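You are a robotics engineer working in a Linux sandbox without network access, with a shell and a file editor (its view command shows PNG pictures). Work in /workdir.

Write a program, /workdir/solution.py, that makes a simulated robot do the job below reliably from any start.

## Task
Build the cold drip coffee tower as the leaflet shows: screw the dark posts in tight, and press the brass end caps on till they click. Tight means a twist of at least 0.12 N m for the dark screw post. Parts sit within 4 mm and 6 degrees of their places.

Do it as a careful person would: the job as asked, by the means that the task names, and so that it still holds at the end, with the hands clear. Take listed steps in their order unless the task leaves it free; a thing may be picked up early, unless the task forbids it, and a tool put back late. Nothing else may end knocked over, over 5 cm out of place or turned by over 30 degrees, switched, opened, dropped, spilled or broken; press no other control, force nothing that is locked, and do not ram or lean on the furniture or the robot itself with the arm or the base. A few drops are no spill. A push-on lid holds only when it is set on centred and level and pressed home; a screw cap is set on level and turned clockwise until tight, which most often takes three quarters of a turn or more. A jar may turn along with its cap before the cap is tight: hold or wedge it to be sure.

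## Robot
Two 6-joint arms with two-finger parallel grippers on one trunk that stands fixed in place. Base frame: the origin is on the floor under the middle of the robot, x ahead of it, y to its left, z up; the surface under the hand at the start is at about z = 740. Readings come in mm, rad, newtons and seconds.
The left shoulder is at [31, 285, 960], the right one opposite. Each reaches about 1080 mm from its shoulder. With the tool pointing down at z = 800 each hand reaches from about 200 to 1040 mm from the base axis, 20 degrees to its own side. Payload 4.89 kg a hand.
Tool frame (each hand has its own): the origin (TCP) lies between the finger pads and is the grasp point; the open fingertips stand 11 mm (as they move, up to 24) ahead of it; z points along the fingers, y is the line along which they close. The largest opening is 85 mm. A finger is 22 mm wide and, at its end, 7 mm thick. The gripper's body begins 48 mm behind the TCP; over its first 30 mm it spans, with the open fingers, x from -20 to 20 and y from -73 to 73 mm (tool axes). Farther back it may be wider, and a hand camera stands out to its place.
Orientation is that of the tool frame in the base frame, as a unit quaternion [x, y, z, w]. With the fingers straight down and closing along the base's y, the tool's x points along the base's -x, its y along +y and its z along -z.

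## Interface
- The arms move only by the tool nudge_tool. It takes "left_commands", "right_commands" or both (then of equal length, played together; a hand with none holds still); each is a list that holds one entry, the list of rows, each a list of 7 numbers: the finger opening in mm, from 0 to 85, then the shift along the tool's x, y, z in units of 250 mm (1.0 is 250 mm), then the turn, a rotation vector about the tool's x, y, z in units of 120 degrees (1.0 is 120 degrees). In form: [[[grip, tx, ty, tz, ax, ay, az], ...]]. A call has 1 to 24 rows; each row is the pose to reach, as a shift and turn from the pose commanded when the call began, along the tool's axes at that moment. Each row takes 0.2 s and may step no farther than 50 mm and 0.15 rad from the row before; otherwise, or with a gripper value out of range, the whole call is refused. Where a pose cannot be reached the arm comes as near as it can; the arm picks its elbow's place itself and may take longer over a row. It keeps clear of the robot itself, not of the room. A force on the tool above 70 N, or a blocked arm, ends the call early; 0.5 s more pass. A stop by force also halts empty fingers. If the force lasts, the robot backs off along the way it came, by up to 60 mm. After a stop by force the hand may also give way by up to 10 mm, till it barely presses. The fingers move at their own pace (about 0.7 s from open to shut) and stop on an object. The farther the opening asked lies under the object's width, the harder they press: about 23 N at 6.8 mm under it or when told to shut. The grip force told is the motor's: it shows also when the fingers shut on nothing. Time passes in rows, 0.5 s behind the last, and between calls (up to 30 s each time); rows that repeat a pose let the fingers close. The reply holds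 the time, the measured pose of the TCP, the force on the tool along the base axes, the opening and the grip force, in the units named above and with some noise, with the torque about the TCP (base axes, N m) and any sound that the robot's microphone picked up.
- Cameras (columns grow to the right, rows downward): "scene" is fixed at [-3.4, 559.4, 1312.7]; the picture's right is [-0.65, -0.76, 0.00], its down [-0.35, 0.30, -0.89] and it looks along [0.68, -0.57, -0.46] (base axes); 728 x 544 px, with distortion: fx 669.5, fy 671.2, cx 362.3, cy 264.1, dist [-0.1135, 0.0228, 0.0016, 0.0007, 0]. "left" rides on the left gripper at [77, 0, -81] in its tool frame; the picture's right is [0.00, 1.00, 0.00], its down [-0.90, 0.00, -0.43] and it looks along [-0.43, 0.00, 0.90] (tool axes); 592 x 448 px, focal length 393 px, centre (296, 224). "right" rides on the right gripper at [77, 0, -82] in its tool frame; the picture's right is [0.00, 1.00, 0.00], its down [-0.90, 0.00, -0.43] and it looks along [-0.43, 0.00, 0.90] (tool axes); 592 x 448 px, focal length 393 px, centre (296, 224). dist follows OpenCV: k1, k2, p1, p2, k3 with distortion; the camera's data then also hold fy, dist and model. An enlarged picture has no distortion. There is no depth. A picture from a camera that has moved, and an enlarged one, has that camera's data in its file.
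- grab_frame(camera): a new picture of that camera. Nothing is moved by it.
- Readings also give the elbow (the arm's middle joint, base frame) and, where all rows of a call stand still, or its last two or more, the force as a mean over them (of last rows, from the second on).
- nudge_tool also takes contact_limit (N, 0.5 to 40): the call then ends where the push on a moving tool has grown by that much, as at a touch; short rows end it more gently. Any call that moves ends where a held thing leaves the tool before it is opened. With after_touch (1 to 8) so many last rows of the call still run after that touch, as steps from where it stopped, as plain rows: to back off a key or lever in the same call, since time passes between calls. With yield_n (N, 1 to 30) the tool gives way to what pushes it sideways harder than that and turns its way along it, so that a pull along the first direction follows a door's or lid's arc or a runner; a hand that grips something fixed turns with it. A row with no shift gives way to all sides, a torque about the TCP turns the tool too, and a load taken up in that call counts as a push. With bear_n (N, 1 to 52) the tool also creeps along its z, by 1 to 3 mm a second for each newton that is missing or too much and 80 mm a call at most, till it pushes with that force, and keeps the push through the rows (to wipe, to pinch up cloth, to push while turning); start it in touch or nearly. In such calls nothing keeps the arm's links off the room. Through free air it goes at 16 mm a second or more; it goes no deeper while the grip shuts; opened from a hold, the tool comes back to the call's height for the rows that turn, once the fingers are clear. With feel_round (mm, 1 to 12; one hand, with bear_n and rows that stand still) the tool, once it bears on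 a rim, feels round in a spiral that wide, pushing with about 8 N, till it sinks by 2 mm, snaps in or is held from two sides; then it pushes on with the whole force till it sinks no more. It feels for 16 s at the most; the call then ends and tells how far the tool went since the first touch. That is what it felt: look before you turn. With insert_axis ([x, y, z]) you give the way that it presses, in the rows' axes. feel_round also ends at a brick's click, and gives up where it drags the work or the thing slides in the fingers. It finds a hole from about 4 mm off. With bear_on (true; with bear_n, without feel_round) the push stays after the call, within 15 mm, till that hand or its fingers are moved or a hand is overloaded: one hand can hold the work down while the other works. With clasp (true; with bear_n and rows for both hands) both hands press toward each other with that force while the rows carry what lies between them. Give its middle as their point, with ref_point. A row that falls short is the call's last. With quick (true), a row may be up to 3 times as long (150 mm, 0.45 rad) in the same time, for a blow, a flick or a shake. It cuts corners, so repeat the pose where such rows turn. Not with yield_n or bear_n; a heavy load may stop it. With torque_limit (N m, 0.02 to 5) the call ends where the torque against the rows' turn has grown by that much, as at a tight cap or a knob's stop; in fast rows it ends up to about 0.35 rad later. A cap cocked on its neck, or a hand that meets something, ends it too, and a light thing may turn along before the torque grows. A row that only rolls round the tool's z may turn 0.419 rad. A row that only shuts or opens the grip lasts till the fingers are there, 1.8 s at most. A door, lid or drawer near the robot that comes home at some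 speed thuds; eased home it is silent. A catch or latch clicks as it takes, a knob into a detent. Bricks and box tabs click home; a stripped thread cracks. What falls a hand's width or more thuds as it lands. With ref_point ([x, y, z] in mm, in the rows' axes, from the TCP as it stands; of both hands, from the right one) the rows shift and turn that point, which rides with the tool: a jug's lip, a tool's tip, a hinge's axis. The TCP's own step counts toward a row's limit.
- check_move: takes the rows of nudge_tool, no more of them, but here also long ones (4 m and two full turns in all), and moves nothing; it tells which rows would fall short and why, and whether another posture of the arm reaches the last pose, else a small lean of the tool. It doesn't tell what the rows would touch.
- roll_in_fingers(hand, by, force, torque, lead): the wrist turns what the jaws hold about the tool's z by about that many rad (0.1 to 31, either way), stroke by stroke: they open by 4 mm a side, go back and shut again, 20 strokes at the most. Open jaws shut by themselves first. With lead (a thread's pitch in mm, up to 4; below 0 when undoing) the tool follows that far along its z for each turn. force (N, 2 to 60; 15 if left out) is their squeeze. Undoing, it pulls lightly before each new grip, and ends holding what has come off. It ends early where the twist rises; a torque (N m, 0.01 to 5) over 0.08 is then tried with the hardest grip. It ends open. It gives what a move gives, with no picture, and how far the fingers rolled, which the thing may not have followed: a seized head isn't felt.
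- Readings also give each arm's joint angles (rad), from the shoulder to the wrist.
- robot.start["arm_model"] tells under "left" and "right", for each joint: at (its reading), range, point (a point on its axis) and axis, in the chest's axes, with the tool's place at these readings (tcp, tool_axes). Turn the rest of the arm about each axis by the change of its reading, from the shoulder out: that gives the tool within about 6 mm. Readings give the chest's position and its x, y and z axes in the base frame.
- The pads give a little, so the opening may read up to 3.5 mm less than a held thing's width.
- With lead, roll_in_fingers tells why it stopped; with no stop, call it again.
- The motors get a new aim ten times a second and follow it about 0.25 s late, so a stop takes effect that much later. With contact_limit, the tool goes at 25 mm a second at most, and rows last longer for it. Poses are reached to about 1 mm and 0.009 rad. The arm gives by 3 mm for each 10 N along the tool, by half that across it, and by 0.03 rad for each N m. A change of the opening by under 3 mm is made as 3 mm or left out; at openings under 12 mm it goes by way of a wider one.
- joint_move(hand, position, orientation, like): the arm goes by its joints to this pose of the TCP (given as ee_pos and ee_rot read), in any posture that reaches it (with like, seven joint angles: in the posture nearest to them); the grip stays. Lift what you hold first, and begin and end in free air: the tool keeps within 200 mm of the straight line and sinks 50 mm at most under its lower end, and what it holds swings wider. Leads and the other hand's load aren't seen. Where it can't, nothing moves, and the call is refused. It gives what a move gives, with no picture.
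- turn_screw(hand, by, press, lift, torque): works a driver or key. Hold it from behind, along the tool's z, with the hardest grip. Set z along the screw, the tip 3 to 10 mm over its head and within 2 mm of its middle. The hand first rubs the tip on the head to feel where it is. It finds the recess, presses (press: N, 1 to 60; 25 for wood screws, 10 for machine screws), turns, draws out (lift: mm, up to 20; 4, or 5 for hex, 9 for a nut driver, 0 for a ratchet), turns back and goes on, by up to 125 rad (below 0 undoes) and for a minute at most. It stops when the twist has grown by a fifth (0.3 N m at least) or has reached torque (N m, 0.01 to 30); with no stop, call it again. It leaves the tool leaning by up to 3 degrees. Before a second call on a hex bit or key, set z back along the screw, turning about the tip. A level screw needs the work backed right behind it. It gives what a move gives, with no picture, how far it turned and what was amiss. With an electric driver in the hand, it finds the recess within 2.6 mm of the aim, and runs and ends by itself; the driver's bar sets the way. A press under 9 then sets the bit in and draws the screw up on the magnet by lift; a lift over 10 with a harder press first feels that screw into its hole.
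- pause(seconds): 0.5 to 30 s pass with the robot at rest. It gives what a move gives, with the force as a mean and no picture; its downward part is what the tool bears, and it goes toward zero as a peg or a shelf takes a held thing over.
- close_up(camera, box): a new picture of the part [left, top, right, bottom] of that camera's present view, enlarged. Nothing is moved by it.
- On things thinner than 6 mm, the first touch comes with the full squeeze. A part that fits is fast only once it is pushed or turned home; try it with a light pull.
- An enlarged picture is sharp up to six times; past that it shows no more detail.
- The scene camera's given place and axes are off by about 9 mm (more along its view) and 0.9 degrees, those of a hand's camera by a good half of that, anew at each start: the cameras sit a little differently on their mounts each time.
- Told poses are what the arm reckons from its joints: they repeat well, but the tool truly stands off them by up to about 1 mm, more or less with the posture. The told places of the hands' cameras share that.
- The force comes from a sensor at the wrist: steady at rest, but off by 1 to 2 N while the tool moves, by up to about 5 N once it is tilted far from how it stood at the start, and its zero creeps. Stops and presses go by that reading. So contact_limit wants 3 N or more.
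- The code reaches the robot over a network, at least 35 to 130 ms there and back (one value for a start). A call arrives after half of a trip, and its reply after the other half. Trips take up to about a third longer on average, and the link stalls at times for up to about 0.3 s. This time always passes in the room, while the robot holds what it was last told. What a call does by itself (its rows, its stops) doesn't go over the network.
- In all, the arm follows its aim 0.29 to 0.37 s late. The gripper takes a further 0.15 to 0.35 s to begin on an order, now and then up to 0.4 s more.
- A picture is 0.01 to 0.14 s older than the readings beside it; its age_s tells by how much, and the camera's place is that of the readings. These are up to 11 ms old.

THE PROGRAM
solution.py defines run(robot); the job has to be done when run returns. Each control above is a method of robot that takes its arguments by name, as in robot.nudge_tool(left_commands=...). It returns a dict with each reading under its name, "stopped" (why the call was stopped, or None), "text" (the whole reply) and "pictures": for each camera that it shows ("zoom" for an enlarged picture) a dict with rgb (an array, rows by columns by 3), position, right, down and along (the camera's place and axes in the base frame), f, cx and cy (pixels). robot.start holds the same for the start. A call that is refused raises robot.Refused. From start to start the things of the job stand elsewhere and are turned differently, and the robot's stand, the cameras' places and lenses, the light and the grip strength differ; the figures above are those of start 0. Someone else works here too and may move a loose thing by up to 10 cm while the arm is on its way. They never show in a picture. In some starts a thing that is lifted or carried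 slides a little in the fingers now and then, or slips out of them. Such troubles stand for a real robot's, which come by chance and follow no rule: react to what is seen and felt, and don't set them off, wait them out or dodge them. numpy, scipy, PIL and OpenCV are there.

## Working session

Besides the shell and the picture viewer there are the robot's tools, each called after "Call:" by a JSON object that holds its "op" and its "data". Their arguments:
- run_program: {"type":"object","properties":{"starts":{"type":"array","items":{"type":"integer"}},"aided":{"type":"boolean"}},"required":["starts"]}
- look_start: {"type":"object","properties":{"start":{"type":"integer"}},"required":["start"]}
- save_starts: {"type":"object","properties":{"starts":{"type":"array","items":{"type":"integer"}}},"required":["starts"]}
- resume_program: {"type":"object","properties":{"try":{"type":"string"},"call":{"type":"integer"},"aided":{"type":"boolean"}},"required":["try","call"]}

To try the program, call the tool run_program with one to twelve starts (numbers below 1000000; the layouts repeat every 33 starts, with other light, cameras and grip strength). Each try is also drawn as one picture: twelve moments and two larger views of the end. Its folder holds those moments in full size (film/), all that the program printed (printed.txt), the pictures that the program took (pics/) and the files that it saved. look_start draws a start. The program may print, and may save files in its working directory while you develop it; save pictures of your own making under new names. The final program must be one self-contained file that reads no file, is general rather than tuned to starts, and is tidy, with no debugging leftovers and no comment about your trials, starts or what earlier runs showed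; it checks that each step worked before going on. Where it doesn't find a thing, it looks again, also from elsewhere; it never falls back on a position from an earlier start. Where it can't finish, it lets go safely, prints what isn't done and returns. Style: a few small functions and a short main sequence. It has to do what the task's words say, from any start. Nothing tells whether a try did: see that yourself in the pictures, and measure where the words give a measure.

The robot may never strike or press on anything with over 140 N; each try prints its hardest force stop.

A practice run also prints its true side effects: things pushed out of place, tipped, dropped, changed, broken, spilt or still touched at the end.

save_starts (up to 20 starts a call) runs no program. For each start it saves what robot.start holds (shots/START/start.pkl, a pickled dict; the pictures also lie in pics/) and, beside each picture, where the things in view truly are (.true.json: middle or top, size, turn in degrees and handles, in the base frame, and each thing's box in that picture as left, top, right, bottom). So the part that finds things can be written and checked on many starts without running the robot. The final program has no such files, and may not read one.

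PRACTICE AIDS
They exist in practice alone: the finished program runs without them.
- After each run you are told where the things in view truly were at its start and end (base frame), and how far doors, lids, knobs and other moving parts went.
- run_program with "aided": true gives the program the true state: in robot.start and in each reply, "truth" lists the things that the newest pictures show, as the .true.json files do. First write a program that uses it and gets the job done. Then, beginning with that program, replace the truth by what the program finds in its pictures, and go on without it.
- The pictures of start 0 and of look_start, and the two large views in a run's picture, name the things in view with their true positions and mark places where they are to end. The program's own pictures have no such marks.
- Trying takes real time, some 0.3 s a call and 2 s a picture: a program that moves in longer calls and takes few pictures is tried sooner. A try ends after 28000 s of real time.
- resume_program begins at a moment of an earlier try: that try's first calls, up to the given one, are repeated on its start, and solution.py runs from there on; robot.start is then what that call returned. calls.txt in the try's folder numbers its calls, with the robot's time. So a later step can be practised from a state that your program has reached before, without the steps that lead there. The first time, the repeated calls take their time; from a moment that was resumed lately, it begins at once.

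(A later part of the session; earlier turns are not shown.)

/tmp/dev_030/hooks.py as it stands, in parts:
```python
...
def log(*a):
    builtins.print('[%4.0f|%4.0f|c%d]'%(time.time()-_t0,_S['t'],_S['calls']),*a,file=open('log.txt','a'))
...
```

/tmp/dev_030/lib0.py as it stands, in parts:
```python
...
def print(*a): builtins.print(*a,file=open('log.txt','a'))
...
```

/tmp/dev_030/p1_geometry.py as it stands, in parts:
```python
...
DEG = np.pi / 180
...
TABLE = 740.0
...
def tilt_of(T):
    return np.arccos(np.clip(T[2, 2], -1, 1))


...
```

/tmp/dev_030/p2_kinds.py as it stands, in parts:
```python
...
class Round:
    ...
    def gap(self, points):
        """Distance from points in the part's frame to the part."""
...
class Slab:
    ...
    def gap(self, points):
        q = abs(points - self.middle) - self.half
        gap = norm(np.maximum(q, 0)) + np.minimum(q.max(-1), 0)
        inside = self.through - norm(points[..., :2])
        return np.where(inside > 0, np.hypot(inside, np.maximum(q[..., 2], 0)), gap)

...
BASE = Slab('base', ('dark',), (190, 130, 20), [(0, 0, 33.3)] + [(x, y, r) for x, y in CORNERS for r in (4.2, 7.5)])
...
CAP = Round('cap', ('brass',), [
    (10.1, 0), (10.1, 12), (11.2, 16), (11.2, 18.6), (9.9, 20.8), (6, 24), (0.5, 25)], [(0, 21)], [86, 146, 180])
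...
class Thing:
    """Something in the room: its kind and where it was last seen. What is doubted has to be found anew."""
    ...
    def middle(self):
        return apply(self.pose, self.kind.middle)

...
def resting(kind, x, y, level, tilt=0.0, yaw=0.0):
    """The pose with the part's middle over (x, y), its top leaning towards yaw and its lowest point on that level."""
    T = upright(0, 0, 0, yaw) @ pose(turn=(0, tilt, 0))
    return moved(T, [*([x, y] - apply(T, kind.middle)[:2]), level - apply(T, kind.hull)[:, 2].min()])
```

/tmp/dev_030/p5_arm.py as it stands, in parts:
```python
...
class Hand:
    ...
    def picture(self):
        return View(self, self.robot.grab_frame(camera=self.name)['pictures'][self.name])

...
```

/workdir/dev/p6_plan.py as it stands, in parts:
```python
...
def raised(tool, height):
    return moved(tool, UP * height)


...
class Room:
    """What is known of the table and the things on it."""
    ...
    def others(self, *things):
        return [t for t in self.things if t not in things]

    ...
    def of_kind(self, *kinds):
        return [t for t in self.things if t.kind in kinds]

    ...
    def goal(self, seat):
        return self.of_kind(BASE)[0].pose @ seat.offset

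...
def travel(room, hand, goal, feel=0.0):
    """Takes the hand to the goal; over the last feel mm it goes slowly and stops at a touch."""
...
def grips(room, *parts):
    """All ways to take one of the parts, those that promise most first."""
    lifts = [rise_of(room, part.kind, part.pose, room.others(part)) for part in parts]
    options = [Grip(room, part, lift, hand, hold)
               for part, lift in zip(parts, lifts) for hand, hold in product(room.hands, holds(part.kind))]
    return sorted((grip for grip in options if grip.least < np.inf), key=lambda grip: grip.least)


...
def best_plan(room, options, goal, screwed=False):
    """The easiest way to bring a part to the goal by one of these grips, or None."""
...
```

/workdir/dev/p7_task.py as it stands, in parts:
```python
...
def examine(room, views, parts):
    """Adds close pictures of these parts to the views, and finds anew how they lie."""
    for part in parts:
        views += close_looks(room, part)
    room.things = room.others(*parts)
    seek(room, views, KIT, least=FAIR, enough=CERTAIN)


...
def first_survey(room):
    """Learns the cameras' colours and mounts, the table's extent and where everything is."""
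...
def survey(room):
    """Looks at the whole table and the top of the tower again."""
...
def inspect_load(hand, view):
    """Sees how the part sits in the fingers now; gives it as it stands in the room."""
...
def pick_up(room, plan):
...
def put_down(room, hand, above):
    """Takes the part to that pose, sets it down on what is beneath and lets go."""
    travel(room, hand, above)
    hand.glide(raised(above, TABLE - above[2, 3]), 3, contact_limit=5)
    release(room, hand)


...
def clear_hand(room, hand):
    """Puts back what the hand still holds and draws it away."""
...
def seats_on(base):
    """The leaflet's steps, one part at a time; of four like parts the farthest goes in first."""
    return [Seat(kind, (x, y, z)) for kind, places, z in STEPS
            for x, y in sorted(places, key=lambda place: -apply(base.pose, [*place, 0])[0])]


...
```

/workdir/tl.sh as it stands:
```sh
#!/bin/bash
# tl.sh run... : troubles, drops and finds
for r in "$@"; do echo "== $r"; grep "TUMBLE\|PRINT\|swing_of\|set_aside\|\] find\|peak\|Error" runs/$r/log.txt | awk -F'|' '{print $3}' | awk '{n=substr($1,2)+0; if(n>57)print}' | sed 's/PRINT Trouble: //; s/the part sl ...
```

```bash
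cd /workdir; cat mk.sh; cat dev/hooks.py 2>/dev/null | head -120 || ls dev
```

```text
#!/bin/bash
# mk.sh [extra files...] : dev build ; mk.sh final : clean build
cd /workdir
if [ "$1" = final ]; then cat dev/p[1-7]_*.py > solution.py; else cat dev/p[1-7]_*.py dev/hooks.py "$@" > solution.py; fi
python -m py_compile solution.py && wc -l solution.py


# ================= dev hooks =================
import builtins, time, pickle, functools, traceback, os
_t0=time.time(); _S={'t':0,'pic':0,'room':None,'calls':0}
def log(*a):
    builtins.print('[%4.0f|%4.0f|c%d]'%(time.time()-_t0,_S['t'],_S['calls']),*a,file=open('log.txt','a'))
def print(*a): log('PRINT',*a); builtins.print(*a)
def P(T): return '(%.1f %.1f %.1f y%.1f t%.1f)'%(*T[:3,3],yaw_of(T)/DEG,tilt_of(T)/DEG)
def Q(h,T): q=h.config(T); return '(%.1f %.1f %.1f y%.0f t%.0f)'%(*q[:3],q[3]/DEG,q[4]/DEG)
def wrapf(name,fmt,owner=None):
    f=getattr(owner,name) if owner else globals()[name]
    def g(*a,**k):
        t=time.process_time(); r=f(*a,**k); m=fmt(r,*a,**k)
        if m: log(name,m,'%.1fs'%(time.process_time()-t) if time.process_time()-t>1 else '')
        return r
    setattr(owner,name,g) if owner else globals().__setitem__(name,g)
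_read=Hand.read
def _rd(s,r): _read(s,r); _S['t']=r['t']; s.last=r
Hand.read=_rd
_play=Hand.play
def _pl(s,poses,**k):
    _S['calls']+=1
    try: return _play(s,poses,**k)
    finally:
        r=s.last
        log('  play',s.name[0],len(poses),k or '',Q(s,s.pose),'err',(s.pose-poses[-1])[:3,3].round(1),'g%.0f w%.1f sq%.0f'%(s.grip,s.width,s.squeeze),r[s.name+'_ft_force'],'tw',s.twist,r.get('heard') or '',(r['stopped'] or '')[-60:])
Hand.play=_pl
KINDS={k.name:k for k in KIT+[BATTEN]}
def snap(room): return dict(things=[(t.kind.name,t.pose) for t in room.things],tower=[room.things.index(t) for t in room.tower()],table=room.table,floor=room.floor,
    seats=[(s.kind.name,s.offset,room.things.index(s.part) if s.part in room.things else None) for s in room.seats],
    hands=[dict(name=h.name,mount=h.mount,mount_error=h.mount_error,table_tint=h.table_tint,width=h.width,grip=h.grip,pose=h.pose,load=h.load and (h.load.kind.name,h.load.pose)) for h in room.hands])
_pic=Hand.picture
def _pi(s):
    _S['calls']+=1; r=s.robot.grab_frame(camera=s.name); v=View(s,r['pictures'][s.name]); _S['truth']=r.get('truth'); v.n=_S['calls']; log('  picture',s.name,v.n)
    pickle.dump((v.n,s.name,snap(_S['room'])),open('states.pkl','ab')); return v
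Hand.picture=_pi
_ri=Room.__init__
def _rinit(s,r): _ri(s,r); _S['room']=s
Room.__init__=_rinit
_follow=follow
def follow(group,views,screens,freedom):
    b=group[0].pose; r=_follow(group,views,screens,freedom); a=group[0].pose
    if screens or not _S['room'].hands[0].load and not _S['room'].hands[1].load: log(' follow',group[0].kind.name,len(group),'views',len(views),'score %.2f'%r,'moved',(apply(a,group[0].kind.middle)-apply(b,group[0].kind.middle)).round(1),(turn_of(a@inv(b))/DEG).round(1),P(a),terr(group[0])); return r
wrapf('find',lambda r,kind,views,table,known,*a,**k:kind.name+' '+(P(r.pose)+' %.2f'%match([r],facing(r,views),known) if r else 'NONE'))
wrapf('calibrate',lambda r,h,*a:'%s %s %s'%(h.name,h.mount_error[:3,3].round(1),(turn_of(h.mount_error)/DEG).round(2)))
wrapf('best_plan',lambda p,room,parts,goal,*a:(parts[0].thing.kind.name if parts else '')+(' cost %.1f %s w%.0f hc%.1f from %s pick %s lift %d place %s drop %d stroke %.1f'%(p.cost,p.hand.name,p.hold.width,p.hold.cost,P(p.thing.pose),Q(p.hand,p.pick),p.lift,Q(p.hand,p.place),p.drop,p.stroke) if p else ' NONE'))
wrapf('best_drag',lambda d,room,t:t.kind.name+P(t.pose)+(' cost %.1f %s %s %s'%(d.cost,d.hand.name,Q(d.hand,d.tool),d.shift.round()) if d else ' NONE'))
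wrapf('twist_taken',lambda r,*a:'%.2f'%r)
wrapf('lower',lambda r,*a:'high %.1f'%r)
wrapf('press_home',lambda r,*a:str(r))
wrapf('screw_tight',lambda r,h,*a:'done twist %.2f'%h.twist)
wrapf('install',lambda r,room,plan,seat:'DONE '+seat.kind.name+' '+P(seat.part.pose))
wrapf('set_aside',lambda r,room,t,*a,**k:t.kind.name+' '+str(r))
def terr(t):
    T=_S.get('truth')
    if not T: return ''
    T=T['things'] if isinstance(T,dict) else T
    x=min(T,key=lambda x:norm(t.middle-x['centre'])); d=x['centre']-t.middle
    return 'TRUE%s t%s'%(d.round(1),x.get('tilt')) if norm(d)<30 else ''
def _slid(r,h,v):
    h0=Thing(r.kind,v.tool@h.first_sight[1]); sw=turn_of(inv(h.first_sight[1])@h.load.pose)[1]/DEG; return '%s slid %.1f nominal %s'%(r.kind.name,h.slide,terr(h0))+(' swing %.0f'%sw if abs(sw)>.1 else '')
wrapf('inspect_load',_slid)
wrapf('swing_of',lambda r,p,v:'%.0f match %.2f -> %.2f %s'%(r[1]/DEG,match([p],[v],[]),match([r[0]],[v],[]),terr(r[0])))
wrapf('in_the_way',lambda r,room,t:t.kind.name if r else '')
_run=run
def run(robot):
    try: (globals().get('DEVRUN') or _run)(robot)
    except BaseException: log(traceback.format_exc()); raise
    import resource; log('peak MB',resource.getrusage(resource.RUSAGE_SELF).ru_maxrss//1024)
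```

```bash
cd /workdir; cat > dev/x_caps.py <<'EOF'


# dev: lays a cap on its side, takes it as for the tower, carries it there and back, again and again
def DEVRUN(robot):
    room=Room(robot); first_survey(room); room.seats=seats_on(*room.of_kind(BASE)); rng=np.random.default_rng(1); done=0
    for i in range(22):
        try:
            caps=room.of_kind(CAP); goal=room.goal(room.seats[14+i%4])
            if not caps or done>=9: break
            cap=max(caps,key=lambda t:(0.9<tilt_of(t.pose)<1.9,-t.middle[0]))
            plan=tilt_of(cap.pose)>1 and best_plan(room,grips(room,cap),goal)
            if plan:
                done+=1; h=plan.hand; log('EXERCISE hc %.1f'%plan.hold.cost); pick_up(room,plan); travel(room,h,raised(plan.place,plan.drop)); inspect_load(h,h.picture()); log('CARRIED w',h.width)
                put_down(room,h,h.came_from); examine(room,[],room.things[-1:]); continue
            for _ in range(12):
                spot=resting(CAP,rng.uniform(room.table[:,0].min()+130,800),np.sign(cap.middle[1])*rng.uniform(150,520),TABLE,86*DEG,rng.uniform(-3.1,3.1))
                if min(t.gap(spot[:3,3]) for t in room.others(cap))<70: continue
                plan=best_plan(room,grips(room,cap),spot)
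                if plan and best_plan(room,grips(room,Thing(CAP,spot)),goal): break
            pick_up(room,plan); put_down(room,plan.hand,raised(plan.place,plan.drop)); examine(room,[],room.things[-1:])
        except Trouble as e:
            print('Trouble',e)
            for h in room.hands: clear_hand(room,h)
            survey(room)
EOF
./mk.sh dev/x_caps.py
```

```text
2049 solution.py
```

Call:
{"op": "run_program", "data": {"starts": [210,217,213,204]}}

```text
start 210: the program ran to its end; ended at 953 s after 386 calls; force stops 0; side effects: none; picture: runs/031_start210/film.png
truly, at the start (base frame, mm): drip tower base middle [655.0, -73.0, 750.0], turned -174.0 degrees; pale long post middle [895.0, 255.0, 838.0], turned -76.0 degrees; pale long post middle [908.0, 201.0, 838.0], turned -76.0 degrees; pale long post middle [922.0, 146.0, 838.0], turned -76.0 degrees; pale long post middle [935.0, 92.0, 838.0], turned -76.0 degrees; tower plate middle [637.0, 180.0, 759.0], turned -90.0 degrees; tower plate middle [619.0, -297.0, 759.0], turned -84.0 degrees; coffee carafe middle [911.0, -236.0, 778.0], turned -14.0 degrees; glass funnel middle [824.0, -72.0, 783.0], turned 135.0 degrees; coffee basket middle [876.0, -397.0, 775.0], turned -141.0 degrees; drip screen middle [889.0, -319.0, 751.0], turned -17.0 degrees; water globe middle [775.0, -325.0, 811.0], turned -92.0 degrees; globe lid middle [708.0, -471.0, 757.0], turned 40.0 degrees; dark screw post middle [837.0, 241.0, 821.0], turned -76.0 degrees; brass end cap middle [610.0, 334.0, 752.0], turned -56.0 degrees; dark screw post middle [850.0, 186.0, 821.0], turned -76.0 degrees
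truly, at the end (base frame, mm): drip tower base middle [655.0, -73.0, 750.0], turned -174.0 degrees; pale long post middle [935.0, 92.0, 838.0], turned -76.0 degrees; tower plate middle [637.0, 180.0, 759.0], turned -90.0 degrees; tower plate middle [619.0, -297.0, 759.0], turned -84.0 degrees; coffee carafe middle [911.0, -236.0, 778.0], turned -14.0 degrees; glass funnel middle [824.0, -72.0, 783.0], turned 135.0 degrees; coffee basket middle [876.0, -397.0, 775.0], turned -141.0 degrees; drip screen middle [889.0, -319.0, 751.0], turned -17.0 degrees; water globe middle [775.0, -325.0, 811.0], turned -92.0 degrees; globe lid middle [708.0, -471.0, 757.0], turned 40.0 degrees; dark screw post middle [837.0, 241.0, 821.0], turned -76.0 degrees; brass end cap middle [675.0, 472.0, 751.0], turned 164.0 degrees; dark screw post middle [850.0, 186.0, 821.0], turned -76.0 degrees; brass end cap middle [700.0, 312.0, 752.0], turned -64.0 degrees; dark screw post middle [863.0, 132.0, 821.0], turned -76.0 degrees; brass end cap middle [742.0, 163.0, 752.0], turned 26.0 degrees
Trouble the part slipped out of the fingers

start 217: the program ran to its end; ended at 1016 s after 413 calls; force stops 0; side effects: none; picture: runs/031_start217/film.png
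truly, at the start (base frame, mm): drip tower base middle [837.0, -52.0, 750.0], turned 6.0 degrees; pale long post middle [873.0, 285.0, 838.0], turned -81.0 degrees; pale long post middle [882.0, 229.0, 838.0], turned -81.0 degrees; pale long post middle [890.0, 174.0, 838.0], turned -81.0 degrees; pale long post middle [899.0, 119.0, 838.0], turned -81.0 degrees; tower plate middle [682.0, 141.0, 759.0], turned -87.0 degrees; tower plate middle [721.0, -270.0, 759.0], turned -78.0 degrees; coffee carafe middle [864.0, -428.0, 778.0], turned -84.0 degrees; glass funnel middle [667.0, -84.0, 783.0], turned 161.0 degrees; coffee basket middle [711.0, -438.0, 775.0], turned -161.0 degrees; drip screen middle [901.0, -517.0, 751.0], turned 14.0 degrees; water globe middle [985.0, -322.0, 803.0], turned -177.0 degrees; globe lid middle [586.0, -475.0, 757.0], turned -107.0 degrees; dark screw post middle [813.0, 275.0, 821.0], turned -81.0 degrees; brass end cap middle [723.0, 315.0, 752.0], turned 27.0 degrees; dark screw post middle [822.0, 220.0, 821.0], turned -81.0 degrees
truly, at the end (base frame, mm): drip tower base middle [837.0, -52.0, 750.0], turned 6.0 degrees; pale long post middle [873.0, 285.0, 838.0], turned -81.0 degrees; pale long post middle [882.0, 230.0, 838.0], turned -81.0 degrees; pale long post middle [890.0, 174.0, 838.0], turned -81.0 degrees; pale long post middle [899.0, 119.0, 838.0], turned -81.0 degrees; tower plate middle [682.0, 141.0, 759.0], turned -87.0 degrees; tower plate middle [721.0, -270.0, 759.0], turned -78.0 degrees; coffee carafe middle [864.0, -428.0, 778.0], turned -84.0 degrees; glass funnel middle [667.0, -84.0, 783.0], turned 161.0 degrees; coffee basket middle [711.0, -438.0, 775.0], turned -161.0 degrees; drip screen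 middle [901.0, -517.0, 751.0], turned 14.0 degrees; water globe middle [985.0, -322.0, 803.0], turned -177.0 degrees; globe lid middle [586.0, -475.0, 757.0], turned -107.0 degrees; dark screw post middle [813.0, 275.0, 821.0], turned -81.0 degrees; brass end cap middle [711.0, 432.0, 751.0], turned 94.0 degrees; dark screw post middle [822.0, 220.0, 821.0], turned -81.0 degrees
Trouble the part slipped out of the fingers

start 213: the program ran to its end; ended at 874 s after 337 calls; force stops 0; side effects: none; picture: runs/031_start213/film.png
truly, at the start (base frame, mm): drip tower base middle [666.0, 5.0, 750.0], turned -13.0 degrees; pale long post middle [810.0, 332.0, 838.0], turned -65.0 degrees; pale long post middle [834.0, 282.0, 838.0], turned -65.0 degrees; pale long post middle [857.0, 231.0, 838.0], turned -65.0 degrees; pale long post middle [881.0, 180.0, 838.0], turned -65.0 degrees; tower plate middle [620.0, 215.0, 759.0], turned -83.0 degrees; tower plate middle [593.0, -214.0, 759.0], turned -90.0 degrees; coffee carafe middle [851.0, -468.0, 778.0], turned 62.0 degrees; glass funnel middle [482.0, 38.0, 767.0], turned -123.0 degrees; coffee basket middle [896.0, -207.0, 775.0], turned 63.0 degrees; drip screen middle [759.0, -378.0, 751.0], turned -61.0 degrees; water globe middle [895.0, 3.0, 803.0], turned 156.0 degrees; globe lid middle [653.0, -539.0, 757.0], turned 139.0 degrees; dark screw post middle [756.0, 307.0, 821.0], turned -65.0 degrees; brass end cap middle [586.0, 356.0, 752.0], turned -96.0 degrees; dark screw post middle [779.0, 256.0, 821.0], turned -65.0 degrees
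truly, at the end (base frame, mm): drip tower base middle [666.0, 5.0, 750.0], turned -13.0 degrees; pale long post middle [810.0, 332.0, 838.0], turned -65.0 degrees; pale long post middle [834.0, 282.0, 838.0], turned -65.0 degrees; pale long post middle [857.0, 231.0, 838.0], turned -65.0 degrees; pale long post middle [881.0, 180.0, 838.0], turned -65.0 degrees; tower plate middle [620.0, 215.0, 759.0], turned -83.0 degrees; tower plate middle [593.0, -214.0, 759.0], turned -90.0 degrees; coffee carafe middle [851.0, -468.0, 778.0], turned 62.0 degrees; glass funnel middle [482.0, 38.0, 767.0], turned -123.0 degrees; coffee basket middle [896.0, -207.0, 775.0], turned 63.0 degrees; drip screen middle [759.0, -378.0, 751.0], turned -61.0 degrees; water globe middle [895.0, 3.0, 803.0], turned 156.0 degrees; globe lid middle [653.0, -539.0, 757.0], turned 139.0 degrees; dark screw post middle [756.0, 307.0, 821.0], turned -65.0 degrees; brass end cap middle [705.0, 505.0, 751.0], turned -46.0 degrees; dark screw post middle [779.0, 256.0, 821.0], turned -65.0 degrees

start 204: the program crashed; ended at 118 s after 56 calls; force stops 0; side effects: none; picture: runs/031_start204/film.png
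truly, at the start (base frame, mm): drip tower base middle [733.0, 43.0, 750.0], turned 26.0 degrees; pale long post middle [846.0, 363.0, 838.0], turned -102.0 degrees; pale long post middle [834.0, 309.0, 838.0], turned -102.0 degrees; pale long post middle [823.0, 254.0, 838.0], turned -102.0 degrees; pale long post middle [811.0, 199.0, 838.0], turned -102.0 degrees; tower plate middle [624.0, 274.0, 759.0], turned -99.0 degrees; tower plate middle [631.0, -199.0, 759.0], turned -92.0 degrees; coffee carafe middle [955.0, -102.0, 778.0], turned -92.0 degrees; glass funnel middle [849.0, -404.0, 783.0], turned 166.0 degrees; coffee basket middle [595.0, -445.0, 775.0], turned -160.0 degrees; drip screen middle [867.0, -322.0, 751.0], turned -151.0 degrees; water globe middle [809.0, -219.0, 811.0], turned -85.0 degrees; globe lid middle [658.0, -348.0, 757.0], turned -35.0 degrees; dark screw post middle [787.0, 376.0, 821.0], turned -102.0 degrees; brass end cap middle [623.0, 430.0, 752.0], turned -73.0 degrees; dark screw post middle [775.0, 321.0, 821.0], turned -102.0 degrees
truly, at the end (base frame, mm): drip tower base middle [733.0, 43.0, 750.0], turned 26.0 degrees; pale long post middle [846.0, 363.0, 838.0], turned -102.0 degrees; pale long post middle [834.0, 309.0, 838.0], turned -102.0 degrees; pale long post middle [823.0, 254.0, 838.0], turned -102.0 degrees; pale long post middle [811.0, 199.0, 838.0], turned -102.0 degrees; tower plate middle [624.0, 274.0, 759.0], turned -99.0 degrees; tower plate middle [631.0, -199.0, 759.0], turned -92.0 degrees; coffee carafe middle [955.0, -102.0, 778.0], turned -92.0 degrees; glass funnel middle [849.0, -404.0, 783.0], turned 166.0 degrees; coffee basket middle [595.0, -445.0, 775.0], turned -160.0 degrees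; drip screen middle [867.0, -322.0, 751.0], turned -151.0 degrees; water globe middle [809.0, -219.0, 811.0], turned -85.0 degrees; globe lid middle [658.0, -348.0, 757.0], turned -35.0 degrees; dark screw post middle [787.0, 376.0, 821.0], turned -102.0 degrees; brass end cap middle [623.0, 430.0, 752.0], turned -73.0 degrees; dark screw post middle [775.0, 321.0, 821.0], turned -102.0 degrees
Traceback (most recent call last):
  File "solution.py", line 2023, in run
    try: (globals().get('DEVRUN') or _run)(robot)
         ~~~~~~~~~~~~~~~~~~~~~~~~~~~~~~~~~^^^^^^^
  File "solution.py", line 2045, in DEVRUN
    pick_up(room,plan); put_down(room,plan.hand,raised(plan.place,plan.drop)); examine(room,[],room.things[-1:])
    ~~~~~~~^^^^^^^^^^^
  File "solution.py", line 1597, in pick_up
    hand, thing = plan.hand, plan.thing
                  ^^^^^^^^^
AttributeError: 'numpy.bool' object has no attribute 'hand'
```

```bash
cd /workdir; python dev/t_slips.py 31 cap; grep -h "EXERC" runs/031*/log.txt | awk '{print $NF}' | sort | uniq -c; ./tl.sh 031_start210 031_start217 | cut -c1-1500
```

```text
('cap', 'lying', 3) [7, 1]
('cap', 'lying', 4) [20, 1]
('cap', 'up', 3) [3, 0]
('cap', 'up', 4) [1, 0]
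031_start210 88 hc 4.1 tilt 85.4 tool -25.0 z 770.7 [22.0, 22.0, 22.0, 22.0, 22.0, 22.0, 22.0] 
031_start210 119 hc 3.5 tilt 86.1 tool -41.0 z 766.6 [22.0, 22.0] SLIP 3 [-14. -60.  63.]
031_start210 180 hc 3.0 tilt 86.6 tool -27.0 z 768.5 [22.4, 22.4, 22.4, 22.4, 22.4, 22.4, 22.4] 
031_start210 208 hc 4.1 tilt 87.9 tool 28.0 z 770.6 [22.0, 22.0, 22.0, 22.0, 22.0, 22.0, 22.0] 
031_start210 239 hc 3.5 tilt 87.3 tool -42.0 z 768.3 [22.0, 22.0, 22.0, 22.0, 22.0, 22.0, 22.0] 
031_start210 270 hc 4.1 tilt 88.4 tool -28.0 z 770.5 [22.0, 22.0, 22.0, 22.0, 22.0, 22.0, 22.0] 
031_start210 301 hc 4.1 tilt 88.8 tool 29.0 z 770.3 [22.0, 22.0, 22.0, 22.0, 22.0, 22.0, 22.0] 
031_start210 330 hc 3.5 tilt 88.3 tool 43.0 z 767.6 [22.0, 22.0, 22.0, 22.0, 22.0, 22.0, 22.0] 
031_start210 362 hc 3.5 tilt 88.5 tool -43.0 z 767.2 [22.0, 22.0, 22.0, 22.0, 22.0, 22.0, 22.0] 
031_start213 88 hc 3.0 tilt 85.6 tool -26.0 z 767.5 [22.0, 22.0, 22.0, 22.0, 22.0, 22.0, 22.0] 
031_start213 117 hc 4.1 tilt 85.9 tool 26.0 z 770.0 [22.5, 22.5, 22.5, 22.5, 22.5, 22.5, 22.5] 
031_start213 144 hc 3.5 tilt 86.2 tool 42.0 z 767.3 [22.0, 22.0, 22.0, 22.0, 22.0, 22.0, 22.0] 
031_start213 174 hc 3.5 tilt 86.1 tool -42.0 z 766.7 [22.5, 22.5, 22.0, 22.0, 22.0, 22.0, 22.0] 
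031_start213 201 hc 4.1 tilt 86.0 tool -25.0 z 770.5 [22.0, 22.0, 22.0, 22.0, 22.0, 22.0, 22.0] 
031_start213 230 hc 4.1 tilt 86.3 tool 27.0 z 769.4 [22.0, 22.0, 22.0, 22.0, 22.0, 22.0, 22.0] 
031_start213 258 hc 3.5 tilt 86.2 tool 42.0 z 766.6 [22.0, 22.0, 22.0, 22.0, 22.0, 22.0, 22.0] 
031_start213 288 hc 3.5 tilt 86.4 tool -42.0 z 766.7 [22.5, 22.5, 22.5, 22.5, 22.5, 22.5, 22.5] 
031_start213 315 hc 4.1 tilt 86.6 tool -26.0 z 770.5 [22.5, 22.5, 22.5, 22.5, 22.5, 22.0, 22.0] 
031_start217 88 hc 3.0 tilt 84.9 tool -25.0 z 768.6 [21.9, 21.9, 21.9, 21.9, 21.9, 21.9, 21.9] 
031_start217 121 hc 3.5 tilt 83.3 tool -39.0 z 767.6 [21.9, 21.9, 21.9, 21.9, 21.9, 21.9, 21.9] 
031_start217 149 hc 3.5 tilt 83.4 tool 39.0 z 768.9 [21.9, 21.9, 21.9, 21.9, 21.9, 21.9, 21.9] 
031_start217 176 hc 3.0 tilt 83.6 tool 24.0 z 768.8 [21.9, 21.9, 21.9, 21.9, 21.9, 21.9, 21.9] SLIP 10 [ 120. -482.  236.]
031_start217 274 hc 3.0 tilt 86.3 tool -26.0 z 767.8 [21.9, 21.9, 21.9, 21.9, 21.9, 21.9, 21.9] 
031_start217 302 hc 3.0 tilt 86.4 tool -26.0 z 767.6 [21.9, 21.9, 21.9, 21.9, 21.9, 21.9, 21.9] 
031_start217 328 hc 3.5 tilt 86.5 tool -41.0 z 767.1 [21.9, 21.9, 21.9, 21.9, 21.9, 21.9, 21.9] 
031_start217 359 hc 3.0 tilt 86.4 tool -26.0 z 768.0 [21.9, 21.9, 21.9, 21.9, 21.9, 21.9, 21.9] 
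031_start217 389 hc 3.5 tilt 86.3 tool -41.0 z 767.8 [21.9, 21.9, 21.9, 21.9, 21.9, 21.9, 21.9] 
      7 3.0
     12 3.5
      8 4.1
== 031_start210
c80] find cap (740 510 749 y-127 t85) 0.91|c112] find cap (739 511 750 y-126 t86) 0.91|c122] PRINT Trouble the part slipped out of the fingers|c166] find cap (676 468 740 y0 t0) 0.73|c173] find cap (673 458 750 y73 t86) 0.85|c200] find cap (673 458 750 y75 t87) 0.86|c232] find cap (672 458 750 y75 t87) 0.79|c263] find cap (671 459 750 y81 t88) 0.88|c293] find cap (672 459 750 y83 t88) 0.85|c323] find cap (671 459 750 y75 t88) 0.83|c355] find cap (671 459 750 y82 t88) 0.86|c386] find cap (670 459 750 y76 t88) 0.89|c386] peak MB 300|
== 031_start217
c80] find cap (766 511 750 y-127 t84) 0.91|c113] find cap (767 510 750 y-124 t83) 0.91|c142] find cap (768 510 750 y-122 t83) 0.90|c169] find cap (767 509 750 y-117 t83) 0.88|c186] PRINT Trouble the part slipped out of the fingers|c231] find cap (816 23 740 y0 t0) 0.62|c242] find cap (813 22 762 y-149 t143) 0.65|c266] find cap (702 427 750 y14 t86) 0.88|c295] find cap (702 427 750 y14 t86) 0.86|c321] find cap (701 427 750 y14 t86) 0.87|c351] find cap (701 427 750 y15 t86) 0.87|c382] find cap (700 428 750 y15 t86) 0.89|c413] find cap (700 429 750 y15 t86) 0.88|c413] peak MB 301|
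```

```bash
cd /workdir; ./mk.sh; cp -r dev /tmp/dev_032
```

```text
2025 solution.py
```

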